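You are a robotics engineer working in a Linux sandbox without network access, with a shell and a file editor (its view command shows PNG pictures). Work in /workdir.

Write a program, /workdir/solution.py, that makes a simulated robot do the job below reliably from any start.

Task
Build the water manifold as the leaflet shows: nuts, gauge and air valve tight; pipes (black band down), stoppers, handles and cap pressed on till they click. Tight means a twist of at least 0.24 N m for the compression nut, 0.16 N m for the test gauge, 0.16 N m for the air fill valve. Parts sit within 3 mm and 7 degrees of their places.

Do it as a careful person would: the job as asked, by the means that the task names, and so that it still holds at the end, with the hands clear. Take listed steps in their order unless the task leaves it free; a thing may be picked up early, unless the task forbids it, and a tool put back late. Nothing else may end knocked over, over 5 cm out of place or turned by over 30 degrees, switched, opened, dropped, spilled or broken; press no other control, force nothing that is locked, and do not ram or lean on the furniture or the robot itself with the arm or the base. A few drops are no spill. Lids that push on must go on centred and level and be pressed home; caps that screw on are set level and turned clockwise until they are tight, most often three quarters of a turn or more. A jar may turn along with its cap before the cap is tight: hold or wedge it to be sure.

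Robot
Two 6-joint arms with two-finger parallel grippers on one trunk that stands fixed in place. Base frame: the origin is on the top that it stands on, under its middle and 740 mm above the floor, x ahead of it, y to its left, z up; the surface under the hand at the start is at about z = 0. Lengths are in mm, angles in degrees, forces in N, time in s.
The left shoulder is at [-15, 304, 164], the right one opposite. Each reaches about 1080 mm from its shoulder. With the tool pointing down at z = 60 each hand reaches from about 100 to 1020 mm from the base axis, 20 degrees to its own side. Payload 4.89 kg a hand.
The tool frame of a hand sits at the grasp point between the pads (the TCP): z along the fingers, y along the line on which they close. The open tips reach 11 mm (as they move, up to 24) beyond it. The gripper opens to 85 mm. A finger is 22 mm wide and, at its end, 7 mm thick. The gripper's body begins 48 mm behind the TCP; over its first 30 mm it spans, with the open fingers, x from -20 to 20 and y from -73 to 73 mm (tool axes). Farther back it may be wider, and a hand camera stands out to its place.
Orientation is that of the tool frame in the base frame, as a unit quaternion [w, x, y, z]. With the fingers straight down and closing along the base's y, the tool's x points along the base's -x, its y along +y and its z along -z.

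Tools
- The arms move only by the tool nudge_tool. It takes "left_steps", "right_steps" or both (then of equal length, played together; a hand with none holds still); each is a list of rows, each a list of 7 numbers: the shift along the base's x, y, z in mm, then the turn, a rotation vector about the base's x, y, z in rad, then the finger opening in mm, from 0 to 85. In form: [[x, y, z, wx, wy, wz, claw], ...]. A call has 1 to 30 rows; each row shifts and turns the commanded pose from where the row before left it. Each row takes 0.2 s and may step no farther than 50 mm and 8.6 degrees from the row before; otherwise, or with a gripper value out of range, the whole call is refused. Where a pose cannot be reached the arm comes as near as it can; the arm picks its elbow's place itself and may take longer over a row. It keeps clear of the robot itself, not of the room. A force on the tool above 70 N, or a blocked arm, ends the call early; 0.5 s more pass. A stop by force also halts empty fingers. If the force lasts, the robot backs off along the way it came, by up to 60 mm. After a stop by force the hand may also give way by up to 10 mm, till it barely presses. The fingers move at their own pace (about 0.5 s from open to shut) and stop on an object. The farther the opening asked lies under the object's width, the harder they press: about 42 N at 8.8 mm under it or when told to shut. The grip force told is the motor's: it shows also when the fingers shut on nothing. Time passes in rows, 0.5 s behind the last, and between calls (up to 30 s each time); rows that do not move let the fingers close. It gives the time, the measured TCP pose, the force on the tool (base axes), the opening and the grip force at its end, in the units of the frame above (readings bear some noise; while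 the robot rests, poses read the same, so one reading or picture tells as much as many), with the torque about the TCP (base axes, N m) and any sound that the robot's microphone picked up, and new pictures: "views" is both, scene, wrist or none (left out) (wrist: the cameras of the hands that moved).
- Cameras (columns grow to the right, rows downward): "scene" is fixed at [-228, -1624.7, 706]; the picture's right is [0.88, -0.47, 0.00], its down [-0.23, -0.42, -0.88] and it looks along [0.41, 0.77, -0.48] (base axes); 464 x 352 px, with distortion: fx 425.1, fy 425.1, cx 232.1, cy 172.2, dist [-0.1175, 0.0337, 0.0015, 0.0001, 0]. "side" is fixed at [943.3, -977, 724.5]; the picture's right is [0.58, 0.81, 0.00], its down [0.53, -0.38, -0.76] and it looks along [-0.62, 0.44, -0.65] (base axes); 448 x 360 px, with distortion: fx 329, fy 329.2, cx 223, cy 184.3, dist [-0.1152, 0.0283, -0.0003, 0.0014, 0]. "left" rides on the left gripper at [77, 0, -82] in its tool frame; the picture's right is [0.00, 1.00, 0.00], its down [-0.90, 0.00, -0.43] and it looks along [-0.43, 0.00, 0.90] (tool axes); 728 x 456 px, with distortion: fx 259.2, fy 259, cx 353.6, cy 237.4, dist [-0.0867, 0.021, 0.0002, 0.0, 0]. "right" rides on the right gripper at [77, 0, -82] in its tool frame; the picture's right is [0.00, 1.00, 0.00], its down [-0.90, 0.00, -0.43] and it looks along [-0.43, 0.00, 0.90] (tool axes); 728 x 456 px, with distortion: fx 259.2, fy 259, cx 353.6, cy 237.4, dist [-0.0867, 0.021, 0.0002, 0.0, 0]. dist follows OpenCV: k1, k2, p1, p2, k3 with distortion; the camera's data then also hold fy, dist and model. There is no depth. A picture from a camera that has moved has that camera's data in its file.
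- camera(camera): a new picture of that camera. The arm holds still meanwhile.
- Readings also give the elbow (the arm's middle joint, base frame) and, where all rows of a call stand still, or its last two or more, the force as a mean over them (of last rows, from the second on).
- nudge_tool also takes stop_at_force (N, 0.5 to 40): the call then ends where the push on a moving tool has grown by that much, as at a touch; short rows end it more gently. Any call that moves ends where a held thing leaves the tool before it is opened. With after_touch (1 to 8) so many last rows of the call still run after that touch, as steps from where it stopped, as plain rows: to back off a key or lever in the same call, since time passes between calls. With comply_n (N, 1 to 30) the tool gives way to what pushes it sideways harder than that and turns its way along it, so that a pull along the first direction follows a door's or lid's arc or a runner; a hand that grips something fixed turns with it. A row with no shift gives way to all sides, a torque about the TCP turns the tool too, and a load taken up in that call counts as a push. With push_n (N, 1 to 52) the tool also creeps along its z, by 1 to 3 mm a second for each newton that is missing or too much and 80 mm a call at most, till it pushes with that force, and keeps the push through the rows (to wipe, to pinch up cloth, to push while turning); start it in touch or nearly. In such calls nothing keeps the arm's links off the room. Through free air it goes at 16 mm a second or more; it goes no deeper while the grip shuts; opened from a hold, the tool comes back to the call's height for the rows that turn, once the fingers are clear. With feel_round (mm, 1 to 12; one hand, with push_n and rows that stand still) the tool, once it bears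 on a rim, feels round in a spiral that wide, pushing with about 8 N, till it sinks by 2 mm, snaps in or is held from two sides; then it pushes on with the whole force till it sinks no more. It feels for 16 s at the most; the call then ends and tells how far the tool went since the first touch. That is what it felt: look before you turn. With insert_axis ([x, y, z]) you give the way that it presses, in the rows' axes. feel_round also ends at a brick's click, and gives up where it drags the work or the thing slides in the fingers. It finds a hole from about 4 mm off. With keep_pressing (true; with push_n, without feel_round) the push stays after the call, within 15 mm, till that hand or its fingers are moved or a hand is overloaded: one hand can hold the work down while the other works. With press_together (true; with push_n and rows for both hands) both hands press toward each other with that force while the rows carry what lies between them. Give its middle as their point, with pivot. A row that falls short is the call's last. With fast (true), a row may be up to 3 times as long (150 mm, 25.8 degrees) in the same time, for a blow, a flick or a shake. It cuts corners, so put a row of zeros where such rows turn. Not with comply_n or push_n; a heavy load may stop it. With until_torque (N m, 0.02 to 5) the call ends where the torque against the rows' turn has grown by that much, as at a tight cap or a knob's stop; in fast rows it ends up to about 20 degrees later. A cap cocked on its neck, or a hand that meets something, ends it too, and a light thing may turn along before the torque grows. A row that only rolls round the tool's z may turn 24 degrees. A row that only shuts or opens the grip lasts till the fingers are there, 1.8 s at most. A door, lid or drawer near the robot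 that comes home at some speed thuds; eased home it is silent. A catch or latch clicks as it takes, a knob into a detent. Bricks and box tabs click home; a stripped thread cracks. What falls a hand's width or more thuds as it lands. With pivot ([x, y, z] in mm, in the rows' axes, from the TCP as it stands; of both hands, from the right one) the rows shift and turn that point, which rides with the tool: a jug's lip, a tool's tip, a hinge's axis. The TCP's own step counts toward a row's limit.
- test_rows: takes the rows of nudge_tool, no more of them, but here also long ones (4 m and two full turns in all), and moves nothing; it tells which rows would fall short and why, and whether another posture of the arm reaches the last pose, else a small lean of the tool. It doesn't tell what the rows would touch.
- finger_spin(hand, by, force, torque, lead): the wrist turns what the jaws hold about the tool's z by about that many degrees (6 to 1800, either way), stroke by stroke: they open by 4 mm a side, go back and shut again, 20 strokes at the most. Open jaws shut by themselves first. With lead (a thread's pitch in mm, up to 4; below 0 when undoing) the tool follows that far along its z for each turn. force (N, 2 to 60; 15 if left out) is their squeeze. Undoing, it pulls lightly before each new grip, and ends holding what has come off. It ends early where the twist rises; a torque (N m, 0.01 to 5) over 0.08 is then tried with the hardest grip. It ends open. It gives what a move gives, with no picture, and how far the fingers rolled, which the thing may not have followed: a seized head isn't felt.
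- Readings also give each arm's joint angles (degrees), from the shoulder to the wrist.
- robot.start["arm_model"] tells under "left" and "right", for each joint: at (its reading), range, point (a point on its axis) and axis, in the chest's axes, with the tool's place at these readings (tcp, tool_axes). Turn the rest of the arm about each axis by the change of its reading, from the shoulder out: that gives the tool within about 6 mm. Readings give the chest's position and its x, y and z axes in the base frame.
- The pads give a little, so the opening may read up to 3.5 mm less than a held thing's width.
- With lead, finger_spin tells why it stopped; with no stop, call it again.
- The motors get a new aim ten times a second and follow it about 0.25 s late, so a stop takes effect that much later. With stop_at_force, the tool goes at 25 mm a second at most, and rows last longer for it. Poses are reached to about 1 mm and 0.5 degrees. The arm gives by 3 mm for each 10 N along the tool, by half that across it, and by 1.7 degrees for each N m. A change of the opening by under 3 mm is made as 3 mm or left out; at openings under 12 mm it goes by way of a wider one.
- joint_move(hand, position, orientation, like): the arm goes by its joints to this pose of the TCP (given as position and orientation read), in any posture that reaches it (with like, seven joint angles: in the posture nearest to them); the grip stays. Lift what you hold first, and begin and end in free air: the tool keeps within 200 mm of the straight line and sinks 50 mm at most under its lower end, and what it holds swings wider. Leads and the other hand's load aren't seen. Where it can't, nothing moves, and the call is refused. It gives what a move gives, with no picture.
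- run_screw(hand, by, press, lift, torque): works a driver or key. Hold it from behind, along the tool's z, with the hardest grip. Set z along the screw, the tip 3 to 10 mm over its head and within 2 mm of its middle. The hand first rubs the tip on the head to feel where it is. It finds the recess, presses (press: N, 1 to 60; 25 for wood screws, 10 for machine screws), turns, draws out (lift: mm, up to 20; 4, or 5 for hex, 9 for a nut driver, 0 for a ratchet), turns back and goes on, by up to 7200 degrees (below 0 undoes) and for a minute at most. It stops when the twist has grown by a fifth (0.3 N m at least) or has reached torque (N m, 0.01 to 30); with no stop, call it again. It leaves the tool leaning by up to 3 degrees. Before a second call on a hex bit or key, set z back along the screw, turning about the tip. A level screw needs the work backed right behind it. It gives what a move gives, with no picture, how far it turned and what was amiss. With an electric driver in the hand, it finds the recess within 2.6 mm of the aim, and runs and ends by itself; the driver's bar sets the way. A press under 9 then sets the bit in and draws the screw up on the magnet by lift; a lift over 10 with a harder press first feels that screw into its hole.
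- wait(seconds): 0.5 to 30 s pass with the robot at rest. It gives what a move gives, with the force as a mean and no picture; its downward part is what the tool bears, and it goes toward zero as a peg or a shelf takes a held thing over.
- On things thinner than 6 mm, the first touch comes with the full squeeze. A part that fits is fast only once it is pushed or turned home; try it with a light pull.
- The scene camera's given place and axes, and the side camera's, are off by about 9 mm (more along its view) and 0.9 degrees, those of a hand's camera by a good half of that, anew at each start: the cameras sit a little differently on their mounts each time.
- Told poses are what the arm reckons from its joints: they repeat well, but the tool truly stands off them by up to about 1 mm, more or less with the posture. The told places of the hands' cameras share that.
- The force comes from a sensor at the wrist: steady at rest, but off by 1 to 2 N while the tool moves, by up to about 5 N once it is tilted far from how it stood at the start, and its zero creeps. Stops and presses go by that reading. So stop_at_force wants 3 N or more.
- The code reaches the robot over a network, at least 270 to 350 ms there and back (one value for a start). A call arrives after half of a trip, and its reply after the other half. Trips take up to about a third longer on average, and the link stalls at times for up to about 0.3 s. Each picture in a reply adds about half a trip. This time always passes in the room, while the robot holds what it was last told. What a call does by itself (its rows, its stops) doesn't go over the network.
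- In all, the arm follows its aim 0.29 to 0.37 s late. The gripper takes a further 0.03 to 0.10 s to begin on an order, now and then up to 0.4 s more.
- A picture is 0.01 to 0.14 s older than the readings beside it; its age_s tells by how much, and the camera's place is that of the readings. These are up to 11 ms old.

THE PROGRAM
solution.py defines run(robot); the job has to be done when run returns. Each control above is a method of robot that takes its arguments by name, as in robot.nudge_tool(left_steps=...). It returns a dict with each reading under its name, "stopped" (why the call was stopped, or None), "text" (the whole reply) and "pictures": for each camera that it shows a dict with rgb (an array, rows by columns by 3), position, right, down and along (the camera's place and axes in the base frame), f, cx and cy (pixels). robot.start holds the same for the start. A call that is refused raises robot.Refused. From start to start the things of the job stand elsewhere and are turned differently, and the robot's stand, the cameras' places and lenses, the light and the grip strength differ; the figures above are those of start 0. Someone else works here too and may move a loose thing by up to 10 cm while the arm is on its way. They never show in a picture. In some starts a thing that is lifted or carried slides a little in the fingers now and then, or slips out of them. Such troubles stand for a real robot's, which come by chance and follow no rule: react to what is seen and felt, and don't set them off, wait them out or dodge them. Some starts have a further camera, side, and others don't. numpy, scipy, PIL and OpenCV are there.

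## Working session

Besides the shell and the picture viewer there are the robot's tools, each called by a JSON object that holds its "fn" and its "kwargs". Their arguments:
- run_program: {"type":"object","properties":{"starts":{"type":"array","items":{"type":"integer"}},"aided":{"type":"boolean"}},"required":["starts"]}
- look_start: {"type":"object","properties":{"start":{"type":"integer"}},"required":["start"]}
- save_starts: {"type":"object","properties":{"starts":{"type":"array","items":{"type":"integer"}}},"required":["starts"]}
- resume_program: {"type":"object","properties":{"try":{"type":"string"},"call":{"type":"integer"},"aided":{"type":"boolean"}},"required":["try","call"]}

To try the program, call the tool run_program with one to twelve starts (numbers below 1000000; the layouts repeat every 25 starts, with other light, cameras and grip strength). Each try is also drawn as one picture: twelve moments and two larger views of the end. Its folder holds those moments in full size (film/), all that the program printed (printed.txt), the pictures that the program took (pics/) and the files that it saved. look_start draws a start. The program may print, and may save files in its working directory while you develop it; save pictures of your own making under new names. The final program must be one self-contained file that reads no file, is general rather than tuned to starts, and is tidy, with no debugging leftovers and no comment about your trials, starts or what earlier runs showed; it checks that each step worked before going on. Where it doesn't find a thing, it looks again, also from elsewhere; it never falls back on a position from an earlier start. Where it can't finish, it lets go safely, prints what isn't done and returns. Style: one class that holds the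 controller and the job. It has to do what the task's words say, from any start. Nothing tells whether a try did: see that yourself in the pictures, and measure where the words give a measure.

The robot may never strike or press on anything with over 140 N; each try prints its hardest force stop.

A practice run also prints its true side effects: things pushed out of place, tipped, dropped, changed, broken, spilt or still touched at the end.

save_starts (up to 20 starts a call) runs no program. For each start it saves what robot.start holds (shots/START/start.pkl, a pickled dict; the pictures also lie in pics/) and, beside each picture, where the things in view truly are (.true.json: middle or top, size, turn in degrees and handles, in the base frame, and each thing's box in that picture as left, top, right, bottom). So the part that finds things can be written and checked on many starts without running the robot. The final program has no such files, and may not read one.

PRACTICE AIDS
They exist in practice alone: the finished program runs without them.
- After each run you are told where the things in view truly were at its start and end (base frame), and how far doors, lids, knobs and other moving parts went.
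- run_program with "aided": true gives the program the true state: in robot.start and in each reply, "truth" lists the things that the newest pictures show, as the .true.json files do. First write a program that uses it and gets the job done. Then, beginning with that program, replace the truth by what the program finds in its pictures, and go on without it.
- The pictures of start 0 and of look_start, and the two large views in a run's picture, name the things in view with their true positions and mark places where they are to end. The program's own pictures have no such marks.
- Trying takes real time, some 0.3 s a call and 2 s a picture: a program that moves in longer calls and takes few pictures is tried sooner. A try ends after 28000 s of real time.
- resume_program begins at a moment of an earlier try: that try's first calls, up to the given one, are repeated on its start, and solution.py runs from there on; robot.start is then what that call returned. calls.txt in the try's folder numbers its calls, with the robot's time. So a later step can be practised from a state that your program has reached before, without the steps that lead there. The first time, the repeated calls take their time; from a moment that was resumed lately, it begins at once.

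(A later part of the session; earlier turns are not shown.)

```bash
cd /workdir && sed -n 332,422p src/p1.py
```

```text
    flat = local[..., :2] / np.maximum(local[..., 2:], 1e-3)
    flat /= np.maximum(norm(flat, axis=-1, keepdims=True) / 3, 1)
    x, y = flat[..., 0], flat[..., 1]
    k1, k2, p1, p2, k3 = view.distortion
    r2 = x * x + y * y
    scale = 1 + r2 * (k1 + r2 * (k2 + r2 * k3))
    bent = np.stack([x * scale + 2 * p1 * x * y + p2 * (r2 + 2 * x * x),
                     y * scale + p1 * (r2 + 2 * y * y) + 2 * p2 * x * y], -1)
    return bent * view.lens.diagonal()[:2] + view.lens[:2, 2]


def on_level(view, pixel, height):
    """The point at this height that a pixel shows."""
    flat = cv2.undistortPoints(np.array([[pixel]], float), view.lens, view.distortion).ravel()
    ray = view.eye[:3, :3] @ [*flat, 1]
    return view.eye[:3, 3] + ray * (height - view.eye[2, 3]) / min(ray[2], -1e-3)


def sample(view, layer, pixels, margin=2):
    """The layer's values at the pixels, and which of them the picture shows."""
    size = np.array(view.size[::-1])
    u, v = np.moveaxis(np.clip(pixels.round(), 0, size - 1).astype(int), -1, 0)
    inside = ((pixels > margin) & (pixels < size - 1 - margin)).all(-1)
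    return layer[v, u], inside & ~view.fingers[v, u]


def silhouette(view, solids, frame, corner=(0, 0), size=None):
    mask = np.zeros(size or view.size, np.uint8)
    for corners in solids:
        pixels = (project(view, apply(frame, corners)) - corner) * 16
        cv2.fillConvexPoly(mask, cv2.convexHull(pixels.round().astype(np.int32)), 255, cv2.LINE_8, 4)
    return mask > 0


def visible_edges(model, eye, step):
    """Points on the outlines and sharp edges that are seen from eye, with their directions."""
    sight = eye - model.start
    left, right = np.sum(model.left * sight, 1) > 0, np.sum(model.right * sight, 1) > 0
    shown = (left ^ right) | (model.sharp & left)
    along = (model.end - model.start)[shown]
    lengths = norm(along, axis=1)
    reach = np.cumsum(lengths)
    stations = np.arange(step / 2, reach[-1], step)
    edge = np.searchsorted(reach, stations)
    directions = along[edge] / lengths[edge, None]
    points = model.end[shown][edge] - directions * (reach[edge] - stations)[:, None]
    seen = np.ones(len(points), bool)
    for planes in model.planes:
        rate = (eye - points) @ planes[:, :3].T
        rate[abs(rate) < 1e-9] = 1e-9
        cut = -(points @ planes[:, :3].T + planes[:, 3] + 0.05) / rate
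        seen &= np.where(rate < 0, cut, 0).max(1).clip(0) >= np.where(rate > 0, cut, 1).min(1)
    return points[seen], directions[seen]


def nearest_edges(view, pixels, normals, width):
    """How far along each normal the picture has an edge, and how clear that edge is."""
    offsets = np.arange(-width - 1, width + 1.01, 0.5)
    profile = 0
    for side in (-1, 0, 1):
        spots = pixels[:, None] + normals[:, None] * offsets[:, None] + side * normals[:, None, ::-1] * [1, -1]
        profile += cv2.remap(view.image, spots.astype(np.float32), None, cv2.INTER_LINEAR) / 3
    slope = norm(profile[:, 2:] - profile[:, :-2], axis=2)
    before, here, after, offsets = slope[:, :-2], slope[:, 1:-1], slope[:, 2:], offsets[2:-2]
    merit = ((here >= after) & (here > before)) * np.sqrt(here) * np.exp(-(offsets / width) ** 2)
    best = np.arange(len(pixels)), merit.argmax(1)
    before, here, after, found = before[best], here[best], after[best], merit[best] > 0
    between = 0.25 * (before - after) / np.minimum(before - 2 * here + after, -1e-6)
    return offsets[best[1]] + between * found, np.clip((here - 0.04) / 0.16, 0, 1) * found


def fit(views, model, place, spread, widths, step, start=None):
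    """Fits the values from which place(values, view) makes the model's pose.

    The values are expected within spread of zero. Returns them with the share of the model's
    edges that the pictures confirm."""
    values = np.zeros(len(spread)) if start is None else start
    stiffness, quality = 1 / np.square(spread), 0.0
    for width in widths:
        matches, weights = [], []
        for view in views:
            frame = place(values, view)
            points, directions = visible_edges(model, apply(inv(frame), view.eye[:3, 3]), step)
            pixels = project(view, apply(frame, points))
            seen = sample(view, view.mat, pixels, 6)[1]
            if seen.sum() < 5:
                continue
            points, pixels = points[seen], pixels[seen]
            normals = (project(view, apply(frame, points + 0.1 * directions[seen])) - pixels)[:, ::-1] * [1, -1]
            normals /= norm(normals, axis=1, keepdims=True) + 1e-9
            offsets, clearness = nearest_edges(view, pixels, normals, width)
```

```bash
cd /workdir && sed -n 1,480p src/p2.py
```

```text
def carried(tools, spheres):
    """Centres and radii of spheres that ride with the tool, for each of its poses."""
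    return spheres[:, :3] @ tools[:, :3, :3].transpose(0, 2, 1) + tools[:, None, :3, 3], spheres[:, 3]


def joined(*groups):
    return np.concatenate([group[0] for group in groups], 1), np.concatenate([group[1] for group in groups])


def apart(a, b):
    """Distance and angle between poses."""
    trace = np.sum(a[..., :3, :3] * b[..., :3, :3], (-1, -2))
    return norm(a[..., :3, 3] - b[..., :3, 3], axis=-1), np.degrees(np.arccos(np.clip((trace - 1) / 2, -1, 1)))


def foot_blocks(arm):
    frame = pose(arm.base * [1, 1, 0])
    return [post(frame, 75, 0, 90), post(frame, 62, 0, 226)]


MAST_POLE = ([-5, 0, 80], [-150, 0, 700], 25)
MAST_FOOT = [post(pose(), 50, 0, 105), block(pose(), -90, 72, -25, 25, 72, 108)]
PARKED = np.array([[-140.0, -15, 95, 80, 90, 0]])
STEP, STEP_ANGLE = 48.0, 8.4
SNUG, ROOMY = 2.5, 15.0


# ---------------------------------------------------------------- grasps and places

def pinch(centre, height, tilt, width):
    """The tool pose that takes what stands at centre, with its lowest corner at height."""
    low = -1.0 if tilt >= 0 else 1.0
    upright = 1 - abs(tilt) / 45
    corner = np.array([centre[0] - low * 11 * upright * abs(upright), centre[1], height])
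    return pose(corner - down(tilt) @ [low * 11, 0, tip(width)], 0, down(tilt))


def grasps(part):
    """Groups of tool poses that all hold the part alike, each with its cost."""
    spec, rest, groups = KINDS[part.kind], rest_of(part.pose), []
    if rest == "lying":
        centre, height = apply(part.pose, spec.lying * UP), max(1.8, spec.side - 10)
        yaw = heading(part.pose[:, 2])
        ways = [([yaw], spec.width, centre), ([yaw + 180], spec.width, centre)]
        if spec.height < 42:
            ways += [([yaw - 90, yaw + 90], (spec.height, spec.height), middle(part))]
    else:
        centre, yaw = middle(part), heading(part.pose[:, 0])
        height = part.pose[2, 3] + spec.standing if rest == "standing" else max(1.8, spec.height - 20)
        ways = [(np.arange(0, 360, 15), spec.width, centre)]
        if part.kind == "handle":
            ways = [([yaw - 90, yaw + 90], spec.width, centre), ([yaw, yaw + 180], (14, 14), centre)]
    for yaws, width, centre in ways:
        for tilt in (0, 20, -20, 35, -35, 45, -45, 55, -55):
            tools = spun(pinch(centre, height, tilt, width[0]), centre, yaws)
            proper = width == spec.width
            groups.append(Record(tools=tools, width=width, proper=proper,
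                                 opening=spec.opening if proper else round(width[1] + 14),
                                 cost=abs(tilt) / 18 + max(0, -tilt) / 60 + (0 if proper else 3)))
    return groups


def tilt_for(hold):
    """The tilt of the tool at which the held part is upright."""
    return np.degrees(np.arctan2(hold[0, 2], -hold[2, 2]))


def make_site(kind, tone, x, y, entry, seat):
    """A place on the manifold: the part's foot meets it at entry and is led down to seat."""
    return Record(kind=kind, tone=tone, x=x, y=y, entry=entry, seat=seat, part=None,
                  name=f"{tone} {kind}" if tone else kind)


# For a thread: how far the part rests under its entry and how much further it goes, the height
# of the fingertips over its foot, the tilts to try, the longest stroke and the last twist (N m).
THREADS = {
    "nut": Record(loose=65, travel=6, tips=3, tilts=(28, 35, 45, 52, -35, -45), stroke=135, torque=0.75),
    "valve": Record(loose=59, travel=3, tips=3, tilts=(0, 20, -20, 35, -35, 45, -45), stroke=180, torque=0.55),
    "gauge": Record(loose=59, travel=3, tips=24, tilts=(0, 20, -20, 35, -35, 45, -45), stroke=180, torque=0.55),
}


def job_sites():
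    """The places in the order of the leaflet; the middle outlet comes first, while it has room."""
    outlets = sorted(OUTLETS.items(), key=lambda outlet: abs(outlet[1]))
    rounds = [("pipe", BAR_Y, 84, 68), ("ring", BAR_Y, 158, 88), ("nut", BAR_Y, 158, 82),
              ("stopper", BAR_Y, 158, 144), ("handle", VALVE_Y, 58.2, 50.5)]
    sites = [make_site(kind, tone, x, y, entry, seat) for kind, y, entry, seat in rounds for tone, x in outlets]
    return sites + [make_site("valve", None, AIR_X, BAR_Y, 63, 59), make_site("cap", None, AIR_X, BAR_Y, 97.3, 88),
                    make_site("gauge", None, GAUGE_X, BAR_Y, 62, 59)]


def suits(part, site):
    return part.kind == site.kind and (site.kind not in ("pipe", "handle") or part.tone == site.tone)


class ManifoldBuilder:
    """Moves the arms, keeps a map of the table and does the job."""

    def __init__(self, robot):
        self.robot, self.reading = robot, robot.start
        self.arms = [arm_geometry(robot.start, name) for name in ("right", "left")]
        for arm, other in zip(self.arms, self.arms[::-1]):
            arm.other, arm.command, arm.gap = other, self.measured(arm), 85
            arm.mount, arm.calibrated, arm.parked, arm.load = np.eye(4), False, False, None
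            arm.shunned = []
        self.sites, self.loose = job_sites(), []
        self.manifold = self.rack = self.easel = None
        self.bare, self.seen = np.zeros((2, *TABLE.shape[:2]), bool)
        self.unknown = np.full(TABLE.shape[:2], -200.0)
        self.last_loss, self.searches = None, 0

    # ------------------------------------------------------------ readings and moves

    def measured(self, arm):
        w, x, y, z = self.reading[f"{arm.name}_orientation"]
        return pose(self.reading[f"{arm.name}_position"], 0, Rotation.from_quat([x, y, z, w]).as_matrix())

    def sensed(self, what):
        return np.array(self.reading[f"{self.arm.name}_{what}"])

    def clicked(self):
        return any(sound in str(self.reading.get("heard")) for sound in ("snap", "click"))

    def play(self, rows, **options):
        rows = np.array(rows, float).tolist()
        self.reading = self.robot.nudge_tool(**{f"{self.arm.name}_steps": rows}, **options)
        self.arm.gap, self.arm.parked = round(rows[-1][6]), False
        return self.reading["stopped"]

    def follow(self, tools, gap=None, step=STEP, **options):
        """Moves in straight lines through the poses; tells whether the tool got to the last."""
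        arm, rows, poses = self.arm, [], []
        gap = arm.gap if gap is None else gap
        for a, b in zip([arm.command, *tools], tools):
            rotation = Rotation.from_matrix(b[:3, :3] @ a[:3, :3].T).as_rotvec()
            count = int(max(norm(b[:3, 3] - a[:3, 3]) / step, np.degrees(norm(rotation)) / STEP_ANGLE)) + 1
            row = np.r_[(b[:3, 3] - a[:3, 3]) / count, rotation / count, gap]
            rows += [row] * count
            poses += [pose(a[:3, 3] + k * row[:3], 0, Rotation.from_rotvec(k * row[3:6]).as_matrix() @ a[:3, :3])
                      for k in range(1, count + 1)]
        for first in range(0, len(rows), 30):
            stopped = self.play(rows[first:first + 30], **options)
            arm.command = poses[first:first + 30][-1]
            distance, angle = apart(arm.command, self.measured(arm))
            if stopped or distance > 1.2 or angle > 1:
                aim, arm.command = arm.command, self.measured(arm)
                if not stopped and "out of reach" in self.reading["text"] and (distance > 3 or angle > 2):
                    arm.shunned.append(aim)
                    return False
                if stopped:
                    return False
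        return True

    def grip(self, gap):
        self.play([[0] * 6 + [gap]])

    def push(self, force, **options):
        """Presses straight down from where the tool is."""
        rows = [[0] * 6 + [self.arm.gap]] * (1 if options else 8)
        self.play(rows, push_n=force, insert_axis=[0, 0, -1], **options)
        self.arm.command = self.measured(self.arm)

    def align(self, tool):
        """Moves to a pose and takes up what is left of the error."""
        arrived = self.follow([tool])
        if arrived and norm((self.measured(self.arm) - tool)[:2, 3]) > 0.55:
            self.arm.command = self.measured(self.arm)
            arrived = self.follow([tool])
        return arrived

    def holds(self, width):
        return width[0] - 3.6 < self.sensed("finger_gap") < width[1] + 2

    # ------------------------------------------------------------ room to move

    def mounted(self):
        return [site.part for site in self.sites if site.part]

    def obstacles(self, ignore=()):
        blocks = []
        if self.manifold is not None:
            blocks += manifold_blocks(self.manifold)
        if self.rack is not None:
            blocks += [block(self.rack, *limits) for limits in RACK_BOXES]
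            blocks += [post(self.rack, 5, 0, 45, (x, 0)) for x in RACK_PEGS]
        if self.easel is not None:
            blocks += [block(self.easel @ EASEL_LEAN, -4, 30, -218, 218, 0, 305),
                       block(self.easel, 0, 170, -218, 218, 0, 4), block(self.easel, 70, 170, -218, 218, 0, 120)]
        for parts, frame in ((self.loose, np.eye(4)), (self.mounted(), self.manifold)):
            for part in parts:
                if not any(part is other for other in ignore):
                    blocks += part_blocks(part.kind, frame @ part.pose)
        return blocks

    def clearance(self, arm, tools, gap, load=None, ignore=(), planning=True):
        """The room that arm and hand have at each tool pose; negative where it can't be taken.

        While planning, the other arm is taken to be parked."""
        tools = np.array(tools)
        flat = tools.reshape(-1, 4, 4)
        joints, room = joints_for(arm, flat), np.full(len(flat), -99.0)
        usable = ((joints > JOINT_RANGE[0]) & (joints < JOINT_RANGE[1])).all(1)
        for refused in arm.shunned:
            distance, angle = apart(flat, refused)
            usable &= (distance > 20) | (angle > 12)
        spheres = hand_spheres(gap)
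        if load:
            spheres = np.vstack([spheres, load_spheres(load.part.kind, load.hold)])
        outline = np.vstack([hand_spheres(85)[:4], hand_spheres(85)[4::3]])
        others = posture(arm.other, PARKED if planning else joints_for(arm.other, arm.other.command[None]))[1]
        others.append((arm.other.base * [1, 1, 0], arm.other.base, 72))
        blocks = self.obstacles(ignore) + MAST_FOOT
        for chunk in np.array_split(np.flatnonzero(usable), usable.sum() // 60 + 1) if usable.any() else ():
            links = posture(arm, joints[chunk])[1]
            wrist, limbs = beads(links[4:]), beads(links[1:4])
            centres, radii = joined(carried(flat[chunk], spheres), wrist, beads(links[3:4]))
            far_end = joined(carried(flat[chunk], outline), wrist)
            whole = joined(far_end, limbs)
            cells = np.clip((centres[..., :2] - TABLE[0, 0, :2]) / CELL + 0.5, 0, np.array(TABLE.shape[:2]) - 1)
            outside, height = self.unknown[cells[..., 0].astype(int), cells[..., 1].astype(int)], centres[..., 2]
            unseen = np.max([outside, (height - 100 + 1.75 * outside) / 2, height - 280], 0)
            room[chunk] = np.min([
                block_distance(centres, radii, blocks),
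                (np.minimum(unseen, height + 12 * (radii == 0)) - radii).min(1),
                block_distance(*far_end, foot_blocks(arm)) - 11,
                capsule_distance(*far_end, *links[0]) - 10, capsule_distance(*far_end, *links[1]) - 22,
                capsule_distance(*whole, *MAST_POLE) - 12,
                *[capsule_distance(*whole, *link) - 35 for link in others]], 0)
        return room.reshape(tools.shape[:-2])

    def leg(self, a, b, fineness=1):
        """Tool poses, one row apart, along a straight line between two postures."""
        tools = posture(self.arm, np.linspace(a, b, 25))[0]
        distance, angle = apart(tools[1:], tools[:-1])
        rows = np.r_[0, np.cumsum(np.maximum(distance / STEP, angle / STEP_ANGLE) + 1e-6)]
        stations = np.linspace(0, rows[-1], (int(rows[-1] * 1.04) + 1) * fineness + 1)
        return posture(self.arm, a + np.interp(stations, rows, np.linspace(0, 1, 25))[:, None] * (b - a))[0]

    def route(self, goal, gap):
        """The shortest free way over waypoints above and behind both ends, or None."""
        arm, ends = self.arm, np.array([self.arm.command, goal])
        nodes = list(ends)
        for end, joints in zip(ends, np.nan_to_num(joints_for(arm, ends))):
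            for tool in (end, backed(end, 80), backed(end, 170)):
                nodes += [shifted(tool, (z - tool[2, 3]) * UP) for z in (230, 330) if z > tool[2, 3] + 30]
            nodes += [shifted(end, 60 * UP), backed(end, 80), backed(end, 170)]
            nodes += list(posture(arm, np.array([[joints[0], lift, elbow, lift + elbow, 90, joints[5]]
                                                 for lift, elbow in ((0, 97), (-8, 88), (22, 62))]))[0])
        room = self.clearance(arm, nodes, gap, arm.load, planning=False)
        keep = [0, 1] + [k for k in range(2, len(nodes)) if room[k] > ROOMY - 5]
        joints, room = joints_for(arm, np.array(nodes)[keep]), room[keep]
        if np.isnan(joints).any():
            return None

        def free(i, j):
            tools = self.leg(joints[i], joints[j], 2)[1:]
            need = np.minimum.reduce([np.full(len(tools), ROOMY)] + [
                room[k] - 1.5 + 0.1 * apart(tools, nodes[keep[k]])[0] for k in (i, j)])
            return (self.clearance(arm, tools, gap, arm.load, planning=False) >= need).all()

        def length(i, j):
            return norm((joints[i] - joints[j]) * [1.5, 1.5, 1.2, 0.8, 1, 1]) / STEP_ANGLE

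        queue, reached = [(0.0, 0.0, [0])], set()
        while queue:
            _, cost, way = heapq.heappop(queue)
            if way[-1] in reached or (len(way) > 1 and not free(*way[-2:])):
                continue
            if way[-1] == 1:
                legs = [self.leg(joints[i], joints[j]) for i, j in zip(way, way[1:])]
                return list(np.concatenate(legs)[1:])
            reached.add(way[-1])
            for k in set(range(len(joints))) - reached:
                total = cost + length(way[-1], k) + 2
                heapq.heappush(queue, (total + 1.3 * length(k, 1), total, way + [k]))
        return None

    def travel(self, goal, gap=None):
        """Goes to a pose by a free way; the fingers narrow first and widen last."""
        arm = self.arm
        gap = arm.gap if gap is None else gap
        for _ in range(3):
            way = self.route(goal, min(gap, arm.gap))
            if way is None:
                arm.shunned.append(goal)
                return False
            if self.follow(way, min(gap, arm.gap)):
                if gap != arm.gap:
                    self.grip(gap)
                return True
            if arm.load and not self.holds(arm.load.width):
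                return False
        return False

    def park(self):
        arm = self.arm
        if not arm.parked:
            if not self.travel(posture(arm, PARKED)[0][0]):
                raise RuntimeError(f"the {arm.name} arm finds no way to its resting place")
            arm.parked = True

    def use(self, arm):
        """Makes this the working arm, with the other out of its way and its camera measured."""
        if not arm.other.parked:
            self.arm = arm.other
            self.park()
        self.arm = arm
        if not arm.calibrated and self.manifold is not None:
            self.calibrate()

    # ------------------------------------------------------------ looking

    def picture(self):
        arm = self.arm
        picture = self.robot.camera(camera=arm.name)["pictures"][arm.name]
        view = make_view(picture, arm.mount, self.measured(arm), min(float(self.sensed("finger_gap")), 85),
                         5 if arm.calibrated else 18)
        if arm.load:
            load = arm.load
            view.fingers |= grown(silhouette(view, KINDS[load.part.kind].model.solids, view.tool @ load.hold), 8)
        return view

    def look_at(self, target, distance, yaw=None, tilt=0):
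        """A picture of a place from the best free pose, or None where there is none."""
        arm = self.arm
        eye_to_tool = np.array([-77, 0, 82]) - distance * np.array([-0.14, 0, 0.99])
        yaws, tilts = np.arange(0, 360, 30) + (yaw or 0), np.array([0, 10, 20, 35, -15, -30])
        tools = np.concatenate([spun(pose(target + down(lean) @ eye_to_tool, 0, down(lean)), target, yaws)
                                for lean in tilts])
        joints = joints_for(arm, tools)
        costs = np.repeat(abs(tilts - tilt) / 10, len(yaws)) + self.effort(arm, joints)
        if yaw is not None:
            costs += np.tile(abs((yaws - yaw + 180) % 360 - 180) / 10, len(tilts))
        for k in np.argsort(costs)[:np.isfinite(costs).sum()]:
            sight = np.linspace(apply(tools[k], [77, 0, -82]), target, 12)[None]
            hidden = min(capsule_distance(sight, 0, *link)[0] for link in posture(arm, joints[k:k + 1])[1][:2]) < 20
            if not hidden and self.clearance(arm, tools[k], 85, arm.load) > ROOMY:
                if self.travel(tools[k], None if arm.load else 85):
                    return self.picture()
        return None

    def effort(self, arm, joints):
        """A cost for the way from where the arm is to each posture."""
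        return np.nan_to_num(abs(joints - joints_for(arm, arm.command)).max(-1) / 120, nan=np.inf)

    def chart(self, view):
        """Enters the bare mat that a picture shows; what is neither that nor known is kept clear of."""
        bare, seen = from_above(view, view.mat)
        self.bare |= bare
        self.seen |= seen
        self.outline_unknown()

    def outline_unknown(self):
        known = self.obstacles() + [post(pose(), 80, 0, 9)]
        known += [post(pose(arm.base * [1, 1, 0]), 110, 0, 9) for arm in self.arms]
        unknown = ~self.bare
        unknown[unknown] = block_distance(TABLE[unknown][:, None], np.zeros(1), known) >= FAR
        unknown = binary_opening(unknown, np.ones((7, 7)))
        self.unknown = CELL * (distance_transform_edt(~unknown) - distance_transform_edt(unknown))

    def manifold_model(self):
        """The manifold as it is built so far; only the pipes are sure enough to be fitted to."""
        solids, covers = list(MANIFOLD.solids), []
        for part in self.mounted():
            placed = [apply(part.pose, corners) for corners in KINDS[part.kind].model.solids]
            (solids if part.kind == "pipe" else covers).extend(placed)
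        return shape(solids, covers)

    def rack_model(self):
        pipes = [apply(inv(self.rack) @ part.pose, corners) for part in self.racked()
                 for corners in KINDS["pipe"].model.solids]
        return shape(RACK.solids + pipes)

    def racked(self):
        return [part for part in self.loose if part.kind == "pipe" and part.pose[2, 3] == RACK_TOP]

    def track(self, view, model, frame):
        """The pose of a board that was last at frame, or None if the picture doesn't tell."""
        found, quality = fit_on_table([view], model, frame, (4, 4, 2, 2), (6, 4, 3, 2, 1.5), 4)
        if quality > 0.42 and bare_share(view, model.solids[:1], found) < 0.05:
            return found
        quality, found = find_board([view], model)
        return found if quality > 0.45 else None

    def overview(self):
        """Looks over the table from high up until the manifold is found."""
        arm, views = self.arm, []
        for x, y, tilt in ((330, -290, 0), (330, -290, 22), (350, 0, 5), (350, -620, 5), (480, -200, -10)):
            if self.travel(pose([x, y * arm.mirror[1], 400], 0, down(tilt)), None if arm.load else 85):
                views.append(self.picture())
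                self.chart(views[-1])
            quality, found = find_board(views, self.manifold_model()) if len(views) > 1 else (0, None)
            if quality > 0.42:
                self.manifold = found
                self.outline_unknown()
                return views
        raise RuntimeError("the manifold is nowhere to be seen")

    def place_easel(self):
        score, found = find_easel(self.bare, self.seen, self.manifold[:3, 3])
        if score > 0.4:
            self.easel = found
            self.outline_unknown()

    def calibrate(self):
        """Finds how the hand's camera truly sits, from pictures of the manifold from all round."""
        arm, model, marks = self.arm, self.manifold_model(), box(-150, 150, -57, 57, 0, 60)
        spread = np.array([10, 10, 3, 4, 4, 4, 0.6, 0.6, 0.6])
        over = 40 + 60 * bool(self.mounted())

        def place(values, view):
            return view.told @ inv(twist(values[3:])) @ inv(view.told) @ slid(self.manifold, values[:3])

        def misses(values):
            return np.concatenate([values / spread] + [
                (apply(place(values, view), marks) - apply(frame, marks)).ravel() for view, frame in sights])

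        for attempt in range(3):
            sights = []
            for x, distance, yaw, tilt in ((0, 270, 0, 20), (40, 220, 90, 0), (0, 240, 180, 0), (-40, 220, -90, 10)):
                view = self.look_at(apply(self.manifold, [x, 0, over]), distance, yaw + 20 * attempt, tilt)
                if view:
                    self.chart(view)
                    guess = find_board([view], model)[1]
                    guess = self.manifold if guess is None else guess
                    values, quality = fit([view], model, lambda trial, _: guess @ twist(trial),
                                          (5, 5, 5, 1, 1, 1), (8, 6, 4, 3, 2, 1.5), 5)
                    if quality > 0.45:
                        sights.append((view, guess @ twist(values)))
            if len(sights) > 2:
                views = [view for view, _ in sights]
                values, quality = fit(views, model, place, spread, (4, 3, 2, 1.5, 1.5), 4,
                                      least_squares(misses, np.zeros(9)).x)
                if quality > 0.45:
                    self.manifold = slid(self.manifold, values[:3])
                    arm.mount, arm.calibrated = twist(values[3:]), True
                    return self.correct(views)
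        raise RuntimeError(f"the {arm.name} camera can't be measured against the manifold")

    def correct(self, views):
        for view in views:
            view.eye = view.told @ self.arm.mount
            mask_fingers(view, 5)
        return views

    def place_rack(self, views):
        """Finds the rack, and the pipes on its pegs by their colours."""
        quality, found = find_board(views, RACK)
        if quality < 0.45:
            return
        racked = self.racked()
        self.rack, self.loose = found, [part for part in self.loose if not any(part is pipe for pipe in racked)]
        for x in RACK_PEGS:
            frame, votes = pose(apply(found, [x, 0, RACK_TOP])), []
            for view in views:
                tones, seen = sample(view, view.tone, project(view, apply(frame, np.outer(np.arange(45, 86, 4), UP))))
                bare = sample(view, view.mat, project(view, apply(frame, np.outer(np.arange(45, 86, 4), UP))))[0]
                quality = fit_on_table([view], KINDS["pipe"].model, frame, (1, 1, 1), (2, 1.5), 2)[1]
                if seen.sum() > 6 and bare[seen].mean() < 0.3:
                    votes.append((quality, tone_of(tones[seen])))
            quality, tone = max(votes, default=(0, None))
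            if quality > 0.4 and tone in OUTLETS:
                self.loose.append(Record(kind="pipe", tone=tone, pose=frame, range=np.inf, score=quality))
        self.outline_unknown()

    def move_rack(self, found):
        for part in self.racked():
            part.pose = pose([*(found @ inv(self.rack) @ part.pose)[:2, 3], RACK_TOP])
        self.rack = found

    def forget(self, part):
        self.loose = [other for other in self.loose if other is not part]

    def notice(self, view, target=None):
        """Brings the map up to date with a picture; the target is measured anew in any case."""
        model = self.manifold_model()
```

```bash
cd /workdir && sed -n 481,1010p src/p2.py
```

```text
        if bare_share(view, model.solids[:1], self.manifold) > 0.08:
            found = self.track(view, model, self.manifold)
            self.manifold = self.manifold if found is None else found
        if self.rack is not None and bare_share(view, RACK.solids[:1], self.rack) > 0.1:
            found = self.track(view, self.rack_model(), self.rack)
            self.move_rack(self.rack if found is None else found)
        unknown = silhouette(view, model.skins, self.manifold)
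        if self.rack is not None:
            unknown |= silhouette(view, self.rack_model().skins, self.rack)
        if self.easel is not None:
            unknown |= silhouette(view, EASEL.skins, self.easel)
        for arm in self.arms:
            unknown |= silhouette(view, [cylinder(75, 0, 60)], pose(arm.base * [1, 1, 0]))
        unknown = grown(unknown, 2) | view.fingers
        hidden, racked = unknown.copy(), self.racked()
        for part in [part for part in self.loose if not any(part is pipe for pipe in racked)]:
            drawn = silhouette(view, KINDS[part.kind].model.solids, part.pose)
            shown, distance = drawn & ~hidden, norm(middle(part) - view.eye[:3, 3])
            if shown.sum() > max(30, 0.5 * drawn.sum()) and distance < 450 and view.mat[shown].mean() > 0.8:
                self.forget(part)
                self.last_loss = middle(part)
            elif part is not target and distance > 0.8 * part.range and view.mat[shown].sum() < 0.4 * shown.sum():
                unknown |= grown(drawn, 2)
        for found in find_parts(view, unknown, self.manifold[:3, 3]):
            near = [part for part in self.loose if norm(middle(part) - middle(found)) < 14]
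            if not near:
                self.loose.append(found)
            elif found.range < 1.2 * near[0].range or near[0] is target:
                vars(near[0]).update(vars(found))
        self.chart(view)

    def viewpoints(self):
        """Places to look at for a missing part: where one was lost, then all round the manifold."""
        centre = self.manifold[:3, 3]
        places = [] if self.last_loss is None else [self.last_loss * [1, 1, 0]]
        grid = [np.array([x, centre[1] + y, 0]) for x in (130, 420) for y in (-440, -220, 0, 200, 380)]
        return places + sorted(grid, key=lambda place: norm(place - (places[0] if places else centre)))

    def search(self, satisfied, rounds):
        """Looks from one place after another, each round from another side, till it is satisfied."""
        for _ in range(rounds):
            for place in self.viewpoints():
                if satisfied():
                    return True
                view = self.look_at(place, 340, (0, 120, -120)[self.searches % 3])
                if view is None and self.searches:
                    self.use(self.arm.other)
                    view = self.look_at(place, 340)
                if view:
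                    if any(site.kind == "pipe" and not site.part and not self.candidates(site) for site in self.sites):
                        self.place_rack([view])
                    self.notice(view)
            self.searches += 1
        return satisfied()

    def candidates(self, site):
        return [part for part in self.loose if suits(part, site)]

    def all_found(self):
        waiting = [site for site in self.sites if not site.part]
        return all(len(self.candidates(site)) >= sum(suits(site, other) for other in waiting) for site in waiting)

    def survey(self):
        """Finds the manifold, the easel, the rack and all parts."""
        for self.arm in self.arms:
            self.follow([shifted(self.arm.command, max(0, 400 - self.arm.command[2, 3]) * UP)])
        self.use(self.arms[0])
        views = self.overview()
        self.place_easel()
        views = self.calibrate() + self.correct(views)
        for y in (280, -340):
            view = self.look_at(np.array([300, self.manifold[1, 3] + y, 0]), 370, 0, 10)
            if view:
                self.chart(view)
                views.append(view)
        self.place_easel()
        self.place_rack(views)
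        for view in views:
            self.notice(view)
        self.search(self.all_found, 1)

    def see_manifold(self):
        """Measures the manifold from where the hand is; False if it had to go and look for it."""
        model, view = self.manifold_model(), self.picture()
        found = self.track(view, model, self.manifold)
        steep = view.eye[2, 2] < -0.65
        if found is not None and (steep or apart(found, self.manifold)[0] < 3):
            self.manifold = found if steep else self.manifold
            return True
        view = self.look_at(apply(self.manifold, [0, 0, 80]), 280)
        found = view and self.track(view, model, self.manifold)
        if found is None:
            self.overview()
        else:
            self.manifold = found
        return False

    # ------------------------------------------------------------ planning

    def rated(self, arm, tools, paths, gap, ignore=()):
        """(cost, tool) for the tool poses whose paths are free, the best first."""
        room = self.clearance(arm, tools, gap, ignore=ignore)
        tools, room = tools[room > SNUG], room[room > SNUG]
        if len(tools):
            room = np.minimum(room, self.clearance(arm, paths(tools), gap, ignore=ignore).min(0))
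        costs = np.maximum(0, 12 - room) / 3 + self.effort(arm, joints_for(arm, tools))
        return [(costs[k], tools[k]) for k in np.argsort(costs) if room[k] > SNUG]

    def standoff(self, part):
        return 90 if part.kind in ("pipe", "gauge") else 60

    def lift(self, part):
        return (60 if part.pose[2, 3] == RACK_TOP else 25) * UP

    def picks(self, arm, part, group):
        def paths(tools):
            away = [backed(tools, self.standoff(part) * share) for share in (0.25, 0.5, 1)]
            return away + [shifted(tools, self.lift(part) * share) for share in (0.5, 1)]

        return self.rated(arm, group.tools, paths, group.opening, [part])

    def entry_poses(self, site, hold):
        """The tool poses that set the held part upright on the mouth of its place."""
        upright = pose(attitude=down(tilt_for(hold)))
        mouth = apply(self.manifold, [site.x, site.y, site.entry])
        tool = shifted(upright, mouth - (upright @ hold)[:3, 3])
        if site.kind == "handle":
            return spun(tool, mouth, heading(self.manifold[:, 0]) - heading((tool @ hold)[:, 0]) + np.array([0, 180]))
        return spun(tool, mouth, heading(self.manifold[:, 0]) + np.arange(0, 360, 15))

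    def placings(self, arm, site, hold):
        tilt, depth = tilt_for(hold), site.entry - site.seat
        if abs(hold[1, 2]) > 0.1 or abs(tilt) > 58:
            return []
        own_pipe = [other.part for other in self.sites if other.x == site.x and other.kind == "pipe"]
        ignore = own_pipe if site.kind in ("ring", "nut") else ()
        heights = np.linspace(-depth, 45, 7)
        rated = self.rated(arm, self.entry_poses(site, hold), lambda tools: [shifted(tools, z * UP) for z in heights],
                           round(KINDS[site.kind].width[1] + 7), ignore)
        return [(cost + abs(tilt) / 25 + max(0, -tilt) / 90, tool) for cost, tool in rated]

    def switching(self, arm):
        return 0 if arm is self.arm else 2.5 if arm.calibrated else 4

    def direct_plan(self, parts, site, known):
        """The best way to take one of the parts and bring it straight to its place, or None."""
        options = [(group.cost + self.switching(arm), arm, part, group)
                   for part in parts for group in grasps(part) if group.proper for arm in self.arms]
        best = None
        for cost, arm, part, group in sorted(options, key=lambda option: option[0]):
            if best and cost >= best.cost - 0.5:
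                break
            hold = inv(group.tools[0]) @ part.pose
            key = (arm.name, *hold[:3, 2:].round(1).ravel())
            if key not in known:
                known[key] = self.placings(arm, site, hold)
            picks = known[key] and self.picks(arm, part, group)
            if picks and (not best or cost + picks[0][0] + known[key][0][0] < best.cost):
                best = Record(cost=cost + picks[0][0] + known[key][0][0], arm=arm, part=part, group=group,
                              tool=picks[0][1], direct=True)
        return best

    def open_spots(self, arm, part):
        """Places on the bare mat with much room, handy for this arm."""
        free = self.bare | (self.unknown > 60)
        free[free] = block_distance(TABLE[free][:, None], np.zeros(1), self.obstacles([part]) + MAST_FOOT) > 3
        room = CELL * distance_transform_edt(free)
        reach = norm(TABLE[..., :2] - arm.base[:2], axis=2)
        merit = np.minimum(room, 100) - 0.06 * norm(TABLE - self.manifold[:3, 3], axis=2) - 0.05 * abs(reach - 500)
        merit[(room < 38) | (reach < 330) | (reach > 720) | (TABLE[..., 0] < 130)] = -np.inf
        spots = []
        while len(spots) < 5 and np.isfinite(merit.max()):
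            spots.append(TABLE[np.unravel_index(merit.argmax(), merit.shape)])
            merit[norm(TABLE - spots[-1], axis=2) < 70] = -np.inf
        return spots

    def put_downs(self, arm, part, hold, opening, spots):
        """(cost, tool, pose of the part) for setting it down as it was taken or a quarter turned."""
        spec, options = KINDS[part.kind], []
        taken = part.pose @ inv(hold)
        tilt = np.degrees(np.arctan2(taken[2, 0], -taken[2, 2]))
        for lean in (tilt, tilt - 90, tilt + 90):
            tool = pose(attitude=down(lean))
            frame = tool @ hold
            rest = rest_of(frame)
            turned = lean != tilt
            if abs(lean) > 58 or rest not in rests(part.kind) or (turned and frame[2, 2] < part.pose[2, 2] + 0.5):
                continue
            tool[2, 3] = {"standing": 0, "lying": spec.side, "inverted": spec.height}[rest] - frame[2, 3]
            drop = max(0, 1 - apply(tool, box(-11, 11, 0, 0, 0, tip(spec.width[0])))[:, 2].min())
            if drop > (10 if rest == "lying" else 3):
                continue
            centre = apply(tool @ hold, spec.height / 2 * UP) * [1, 1, 0]
            for order, spot in enumerate(spots):
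                tools = spun(shifted(tool, spot - centre + drop * UP), spot, np.arange(0, 360, 20))
                options += [(cost + order / 3 - 3 * frame[2, 2], tool, shifted(tool @ hold, -drop * UP))
                            for cost, tool in self.rated(arm, tools, lambda tools: [shifted(tools, 45 * UP)],
                                                         opening, [part])]
        return sorted(options, key=lambda option: option[0])

    def staging_plan(self, parts, site, known):
        """A way to set a part down elsewhere so that it can be brought to its place from there."""
        options = [(group.cost + self.switching(arm), arm, part, group)
                   for part in parts for group in grasps(part) for arm in self.arms]
        fallback, spots, followed = None, {}, {}
        for cost, arm, part, group in sorted(options, key=lambda option: option[0]):
            picks = self.picks(arm, part, group)
            if not picks:
                continue
            if arm.name not in spots:
                spots[arm.name] = self.open_spots(arm, part)
            hold = inv(picks[0][1]) @ part.pose
            for _, tool, frame in self.put_downs(arm, part, hold, group.opening, spots[arm.name])[:40]:
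                plan = Record(arm=arm, part=part, group=group, tool=picks[0][1], direct=False, rest=tool @ hold)
                if fallback is None and frame[2, 2] > part.pose[2, 2] + 0.5:
                    fallback = plan
                staged = Record(kind=part.kind, tone=part.tone, pose=frame)
                key = (*middle(staged).round(-1), *frame[:3, 0 if part.kind == "handle" else 2].round(1), rest_of(frame))
                if key not in followed:
                    everything = self.loose
                    self.forget(part)
                    followed[key] = self.direct_plan([staged], site, known)
                    self.loose = everything
                if followed[key] and followed[key].cost < 11:
                    return plan
        return fallback

    def plan(self, site):
        parts, known = self.candidates(site), {}
        direct = self.direct_plan(parts, site, known)
        if direct and direct.cost < 13:
            return direct
        return self.staging_plan(parts, site, known) or direct

    def stroke_plan(self, site):
        """The arm, tilt and range of headings in which a part can be turned on its thread."""
        thread, spec, best = THREADS[site.kind], KINDS[site.kind], None
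        yaws, gap = np.arange(0, 360, 5), round(spec.width[1] + 6)
        for arm in (self.arm, self.arm.other):
            for tilt in thread.tilts:
                floor = self.switching(arm) * 5 + abs(tilt) / 5 + 3 * (tilt < 0)
                if best and floor + 1200 / thread.stroke >= best.cost:
                    continue
                tools = self.stroke_poses(site, tilt, yaws)
                room = self.clearance(arm, [tools, shifted(tools, -thread.travel * UP)], gap, ignore=[site.part]).min(0)
                roll = joints_for(arm, tools)[:, 5]
                steps = (room > SNUG) & np.roll(room > SNUG, -1) & (abs(np.roll(roll, -1) - roll) < 30)
                for first in np.flatnonzero(steps & ~np.roll(steps, 1)):
                    span = 5 * np.argmin(np.roll(steps, -first))
                    sweep, centre = min(span, thread.stroke), yaws[first] + span / 2
                    gate = self.stroke_poses(site, tilt, [centre])[0]
                    way = [backed(gate, distance) for distance in (15, 30, 50, 80)]
                    if (sweep >= 20 and (not best or floor + 1200 / sweep < best.cost)
                            and self.clearance(arm, way, gap, ignore=[site.part]).min() > SNUG):
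                        best = Record(cost=floor + 1200 / sweep, arm=arm, tilt=tilt, centre=centre, sweep=sweep, gap=gap)
        return best

    def stroke_poses(self, site, tilt, yaws):
        thread, axis = THREADS[site.kind], apply(self.manifold, [site.x, site.y, 0])
        return spun(pinch(axis, thread.loose + thread.tips, tilt, KINDS[site.kind].width[0]), axis, yaws)

    # ------------------------------------------------------------ handling

    def measure(self, part):
        """Measures a part from the pose before its grasp; False if it is no longer there."""
        view = self.picture()
        if part.pose[2, 3] == RACK_TOP:
            found = self.track(view, self.rack_model(), self.rack)
            self.move_rack(self.rack if found is None else found)
        part.range = np.inf
        self.notice(view, part)
        if part.range == np.inf and any(part is other for other in self.loose):
            model = KINDS[part.kind].model
            found, quality = fit_on_table([view], model, part.pose, (3, 3, 6), (5, 4, 3, 2, 1.5), 1, middle(part))
            if quality > 0.4 and bare_share(view, model.solids, found) < 0.35:
                part.pose, part.range = found, norm(middle(part) - view.eye[:3, 3])
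            else:
                self.forget(part)
                self.last_loss = middle(part)
        return any(part is other for other in self.loose)

    def take(self, plan):
        """Picks the part up as planned; False if that came to nothing."""
        arm, part, group, kind = self.arm, plan.part, plan.group, plan.part.kind
        if not self.travel(backed(plan.tool, self.standoff(part)), group.opening):
            return False
        if not self.measure(part) or part.kind != kind:
            return False
        tools = np.concatenate([other.tools for other in grasps(part) if other.width == group.width])
        distance, angle = apart(tools, plan.tool)
        best = np.argmin(distance + angle)
        tool, start = tools[best], arm.command
        way = [backed(tool, self.standoff(part) - 10), backed(tool, 25), tool]
        if distance[best] > 12 or angle[best] > 14 or self.clearance(arm, way, group.opening, ignore=[part]).min() < 1:
            return False
        if self.align(way[0]) and self.follow([tool], step=5, stop_at_force=8):
            self.grip(0)
            if self.holds(group.width):
                hold = inv(self.measured(arm)) @ part.pose
                hold[1, 3] -= apply(hold, KINDS[kind].height / 2 * UP)[1]
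                arm.load = Record(part=part, hold=hold, width=group.width, opening=group.opening)
                self.forget(part)
                self.follow([shifted(tool, self.lift(part))], step=20)
                return self.still_held()
        self.grip(group.opening)
        self.follow([start])
        self.notice(self.picture(), part)
        return False

    def still_held(self):
        arm = self.arm
        if not self.holds(arm.load.width):
            self.last_loss, arm.load = arm.command[:3, 3].copy(), None
        return arm.load is not None

    def put_down(self, wanted=None):
        """Sets the held part on an open spot of the mat, as near as may be to the wanted pose."""
        arm, load = self.arm, self.arm.load
        spots = self.open_spots(arm, load.part)
        options = self.put_downs(arm, load.part, load.hold, load.opening, spots)
        if wanted is not None:
            options.sort(key=lambda option: sum(apart(option[2], wanted)))
        for _, tool, frame in options[:4]:
            arrived = self.travel(shifted(tool, 45 * UP))
            if not self.still_held():
                return
            if arrived and self.follow([shifted(tool, 10 * UP)]):
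                self.follow([shifted(tool, -1 * UP)], step=2, stop_at_force=3.5)
                self.grip(load.opening)
                load.part.pose, arm.load = frame, None
                self.loose.append(load.part)
                self.follow([shifted(tool, 45 * UP)])
                return
        raise RuntimeError(f"there is no room to set the {load.part.kind} down")

    def foot_height(self):
        return (self.measured(self.arm) @ self.arm.load.hold)[2, 3]

    def bring(self, site):
        """Holds the part just over its place and returns the tool's pose at the mouth, or None."""
        arm, checked = self.arm, False
        for _ in range(4):
            options = self.placings(arm, site, arm.load.hold)
            arrived = options and self.travel(shifted(options[0][1], 45 * UP))
            if not options or not self.still_held():
                return None
            if not arrived:
                continue
            if checked or self.see_manifold():
                tools = self.entry_poses(site, arm.load.hold)
                distance, angle = apart(tools, options[0][1])
                if distance[angle.argmin()] < 8:
                    tool = tools[angle.argmin()]
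                    return tool if self.align(shifted(tool, 6 * UP)) and self.still_held() else None
            else:
                checked = True
        return None

    def lead_home(self, site, tool, feel):
        """Leads the part from over its mouth down to its seat; tells whether it went in."""
        if site.kind in ("ring", "nut"):
            depth = site.entry - site.seat
            if not self.follow([shifted(tool, -10 * UP)], step=2, stop_at_force=4):
                self.push(8, feel_round=feel)
            if self.foot_height() > site.entry - 8:
                return False
            self.follow([shifted(tool, -depth * UP)], step=5, stop_at_force=8)
            return self.foot_height() < site.entry - 35
        self.push(8 if site.kind in THREADS else 50, feel_round=feel)
        return self.clicked() or self.foot_height() < site.entry - 2.2

    def insert(self, site):
        """Puts the held part into its place and lets go; False if it was set down or lost instead."""
        arm, load = self.arm, self.arm.load
        for feel in (3, 5):
            tool = self.bring(site)
            if tool is None:
                break
            went_in, clicked = self.lead_home(site, tool, feel), self.clicked()
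            if went_in and (clicked or self.holds(load.width)):
                self.grip(round(load.width[1] + 7))
                height = {"ring": 68, "nut": THREADS["nut"].loose}.get(site.kind, site.seat)
                site.part, arm.load = load.part, None
                site.part.pose, site.part.home = pose([site.x, site.y, height]), clicked
                self.follow([shifted(tool, 45 * UP)])
                return True
            self.follow([shifted(tool, 45 * UP)])
            if not self.still_held():
                return False
        if arm.load:
            self.put_down()
        return False

    def press_home(self, site):
        """Presses on the part with the shut fingers; tells whether it then sits on its seat."""
        top = site.seat + {"handle": 16.5}.get(site.kind, KINDS[site.kind].height)

        def poses(tilt):
            axis = apply(self.manifold, [site.x, site.y, 0])
            return spun(pinch(axis, top, tilt, 0), axis, heading(self.manifold[:, 0]) + np.arange(0, 360, 30))

        beneath = [other.part for other in self.sites if (other.x, other.y) == (site.x, site.y)]
        options = [(cost + self.switching(arm) + abs(tilt) / 5, arm, tilt, tool)
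                   for arm in self.arms for tilt in (0, 20, -20, 35, -35)
                   for cost, tool in self.rated(arm, poses(tilt), lambda tools: [shifted(tools, 55 * UP)], 0, beneath)[:1]]
        for _, arm, tilt, tool in sorted(options, key=lambda option: option[0])[:3]:
            self.use(arm)
            if not self.travel(shifted(tool, 55 * UP), 0) or not self.see_manifold():
                continue
            tools = poses(tilt)
            tool = tools[apart(tools, tool)[1].argmin()]
            self.align(shifted(tool, 20 * UP))
            touched = not self.follow([shifted(tool, -4 * UP)], step=3, stop_at_force=5)
            if touched:
                self.push(52)
            home = touched and (self.clicked() or self.measured(arm)[2, 3] < tool[2, 3] + 1.2)
            self.follow([shifted(tool, 55 * UP)])
            if not touched:
                self.last_loss, site.part = tool[:3, 3], None
            if home or not touched:
                return home
        return False

    def swing(self, site, angle, rate, gap, feed=0.0, **options):
        """Turns the tool about the thread's axis, clockwise for a positive angle; returns how far."""
        arm, count = self.arm, min(30, int(np.ceil(abs(angle) / rate)))
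        start, axis = arm.command, apply(self.manifold, [site.x, site.y, site.part.pose[2, 3] + 10])
        row = [0, 0, -feed / count, 0, 0, -np.radians(angle) / count, gap]
        stopped = self.play([row] * count, pivot=(axis - start[:3, 3]).tolist(), **options)
        arm.command = shifted(spun(start, axis, [-angle])[0], -feed * UP)
        if stopped or apart(arm.command, self.measured(arm))[1] > 3:
            arm.command = self.measured(arm)
        return (heading(start[:, 1]) - heading(arm.command[:, 1]) - angle / 2 + 180) % 360 - 180 + angle / 2

    def tighten(self, site):
        """Screws the part down stroke by stroke, and at last slowly against its stop."""
        thread, spec = THREADS[site.kind], KINDS[site.kind]
        checked = False
        for _ in range(4):
            plan = self.stroke_plan(site)
            if plan is None:
                return False
            self.use(plan.arm)
            if self.travel(backed(self.stroke_poses(site, plan.tilt, [plan.centre])[0], 80), plan.gap):
                if checked or self.see_manifold():
                    break
                checked = True
        else:
            return False
        sunk = thread.loose - site.part.pose[2, 3]
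        tool = shifted(self.stroke_poses(site, plan.tilt, [plan.centre])[0], -sunk * UP)
        at, turned, slowly, tight = plan.sweep / 2, 0.0, False, False
        arrived = self.align(backed(tool, 60)) and self.follow([tool], step=5, stop_at_force=8)
        while arrived and not tight and turned < 2200:
            at += self.swing(site, -at, 20 if plan.tilt == 0 else STEP_ANGLE, plan.gap)
            self.grip(0 if slowly else round(spec.width[0] - 5))
            if not self.holds(spec.width):
                self.last_loss, site.part = tool[:3, 3], None
                break
            if slowly:
                angle = self.swing(site, min(plan.sweep, 36), 1.2, 0, until_torque=thread.torque)
                tight = bool(self.reading["stopped"])
                slowly = self.sensed("torque")[2] > 0.15
            else:
                feed = min(plan.sweep * thread.travel / 1200, thread.travel - sunk)
                angle = self.swing(site, plan.sweep, 8, self.arm.gap, feed, until_torque=0.22)
                slowly, sunk = bool(self.reading["stopped"]), sunk + feed
                site.part.pose[2, 3] = thread.loose - sunk
            at, turned = at + angle, turned + max(angle, 5)
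            self.grip(plan.gap)
        self.grip(plan.gap)
        if arrived:
            self.swing(site, plan.sweep / 2 - at, STEP_ANGLE, plan.gap)
        self.follow([backed(tool, 80)])
        return tight

    def fetch(self, site):
        """Takes a part for the site and either mounts it or sets it down in a better place."""
        if not self.search(lambda: bool(self.candidates(site)), 3):
            raise RuntimeError(f"no {site.name} is to be found")
        plan = self.plan(site)
        if plan is None:
            self.search(lambda: False, 1)
            return
        self.use(plan.arm)
        if self.take(plan):
            if plan.direct:
                self.insert(site)
            else:
                self.put_down(plan.rest)

    def complete(self, site):
        """Mounts the part of one site and makes it fast."""
        for _ in range(14):
            if not site.part:
                self.fetch(site)
            elif site.kind == "ring" or site.part.home:
                return
            elif site.kind in THREADS:
                if self.tighten(site):
                    return
            elif self.press_home(site):
                return
        raise RuntimeError(f"the {site.name} could not be made fast")

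    def withdraw(self):
        """Sets down what is still held and takes the hands clear."""
        try:
            if self.arm.load:
                self.put_down()
            self.park()
        except (RuntimeError, self.robot.Refused) as trouble:
            print(f"Could not withdraw: {trouble}.")

    def build(self):
        waiting = list(self.sites)
        try:
            self.survey()
            while waiting:
                self.complete(waiting[0])
                print(f"Done: {waiting.pop(0).name}.")
        except (RuntimeError, self.robot.Refused) as trouble:
            print(f"Stopped: {trouble}. Not done: {', '.join(site.name for site in waiting)}.")
        self.withdraw()


def run(robot):
    ManifoldBuilder(robot).build()
```

```bash
cd /workdir && sed -n 316,334p src/p1.py; cat tmp/t1.py; ls runs; ls runs/006_start0 runs/009_start51; ls tmp | head -100
```

```text
    return view


def mask_fingers(view, slack):
    solids = [apply(frame, box(*limits)) for frame, limits in finger_boxes(view.gap) + PALM_BOXES]
    view.fingers = grown(silhouette(view, solids, view.tool), slack)


def grown(mask, pixels):
    disc = cv2.getStructuringElement(cv2.MORPH_ELLIPSE, (2 * pixels + 1, 2 * pixels + 1))
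    return cv2.dilate(mask.astype(np.uint8), disc) > 0


def project(view, points):
    """Pixels of points; those behind the camera fall far outside the picture."""
    local = (points - view.eye[:3, 3]) @ view.eye[:3, :3]
    flat = local[..., :2] / np.maximum(local[..., 2:], 1e-3)
    flat /= np.maximum(norm(flat, axis=-1, keepdims=True) / 3, 1)
    x, y = flat[..., 0], flat[..., 1]
import sys,pickle,time; sys.path[:0]=['/workdir','/workdir/src']; from p1 import *; from sheet import sheet
def toolpose(r,h): o=r[h+'_orientation']; return pose(r[h+'_position'],0,Rotation.from_quat([*o[1:],o[0]]).as_matrix())
def overlay(im,view,model,frame,col,step=1.5):
    P,_=visible_edges(model,apply(inv(frame),view.eye[:3,3]),step)
    for p in project(view,apply(frame,P)): cv2.circle(im,(int(round(p[0])),int(round(p[1]))),0,col,-1)
if __name__=='__main__':
  ims=[]
  for n in (0,1,5,9,12,18):
    S=pickle.load(open(f'runs/006_start{n}/shots.pkl','rb')); T=pickle.load(open(f'tmp/truth{n}.pkl','rb'))
    print(n,[ (t['centre'],t['yaw']) for t in T if 'manifold' in t['name'] or 'red pex' in t['name']])
    for k in (1,4):
        h,p,r=S[k]; t=time.time(); v=make_view(p,np.eye(4),toolpose(r,h),85,14); t1=time.time()
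        q,M=find_board(v,MANIFOLD,(-170,170,-57.5,57.5),15); q2,Rk=find_board(v,RACK,(-75,75,-20,80),12); t2=time.time()
        q3,E=find_easel(v,M[:3,3] if M is not None else [250,-200]); t3=time.time()
        f=lambda M:None if M is None else np.round([*M[:2,3],heading(M[:,0])])
        print('  ',k,round(q,2),f(M),'rack',round(q2,2),f(Rk),'easel',round(q3,2),f(E),np.round([t1-t,t2-t1,t3-t2],2))
        im=p['rgb'][...,::-1].copy(); im[~v.mat]=im[~v.mat]*0.7+np.array([60,0,60]); im[v.fingers]//=2
        for m,F in((MANIFOLD,M),(RACK,Rk),(EASEL,E)):
            if F is not None: overlay(im,v,m,F,(255,255,0))
        ims.append(im)
  sheet(ims,'tmp/a.png',3,0.9)
003_start1
004_start1
005_start1
006_start0
006_start1
006_start12
006_start18
006_start5
006_start9
007_start1
007_start101
007_start126
007_start26
007_start51
007_start76
008_start1
008_start101
008_start126
008_start151
008_start176
008_start26
008_start51
008_start76
009_start1
009_start101
009_start26
009_start51
009_start76
runs/006_start0:
calls.txt
film
film.png
pics
printed.txt
shots.pkl
solution.py

runs/009_start51:
calls.txt
film
film.png
loc14_pipe.png
loc28_pipe.png
loc42_pipe.png
loc56_ring.png
loc72_nut.png
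log.txt
pics
printed.txt
shots.pkl
solution.py
a.png
b.png
c.png
cal1.pkl
cal101.pkl
cal126.pkl
cal176.pkl
cal26.pkl
cal51.pkl
cal76.pkl
col.py
corr3.npy
corr3l.npy
e1.py
layout.py
m3.pkl
r1.py
sheet_right_0.png
sheet_right_18.png
sheet_right_9.png
sheet_scene_0.png
sheet_scene_18.png
sheet_scene_9.png
sv.py
t1.py
t2.py
t3.py
truth0.pkl
truth1.pkl
truth10.pkl
truth11.pkl
truth12.pkl
truth13.pkl
truth14.pkl
truth15.pkl
truth16.pkl
truth17.pkl
truth18.pkl
truth19.pkl
truth2.pkl
truth20.pkl
truth21.pkl
truth22.pkl
truth23.pkl
truth24.pkl
truth3.pkl
truth4.pkl
truth5.pkl
truth6.pkl
truth7.pkl
truth8.pkl
truth9.pkl
```

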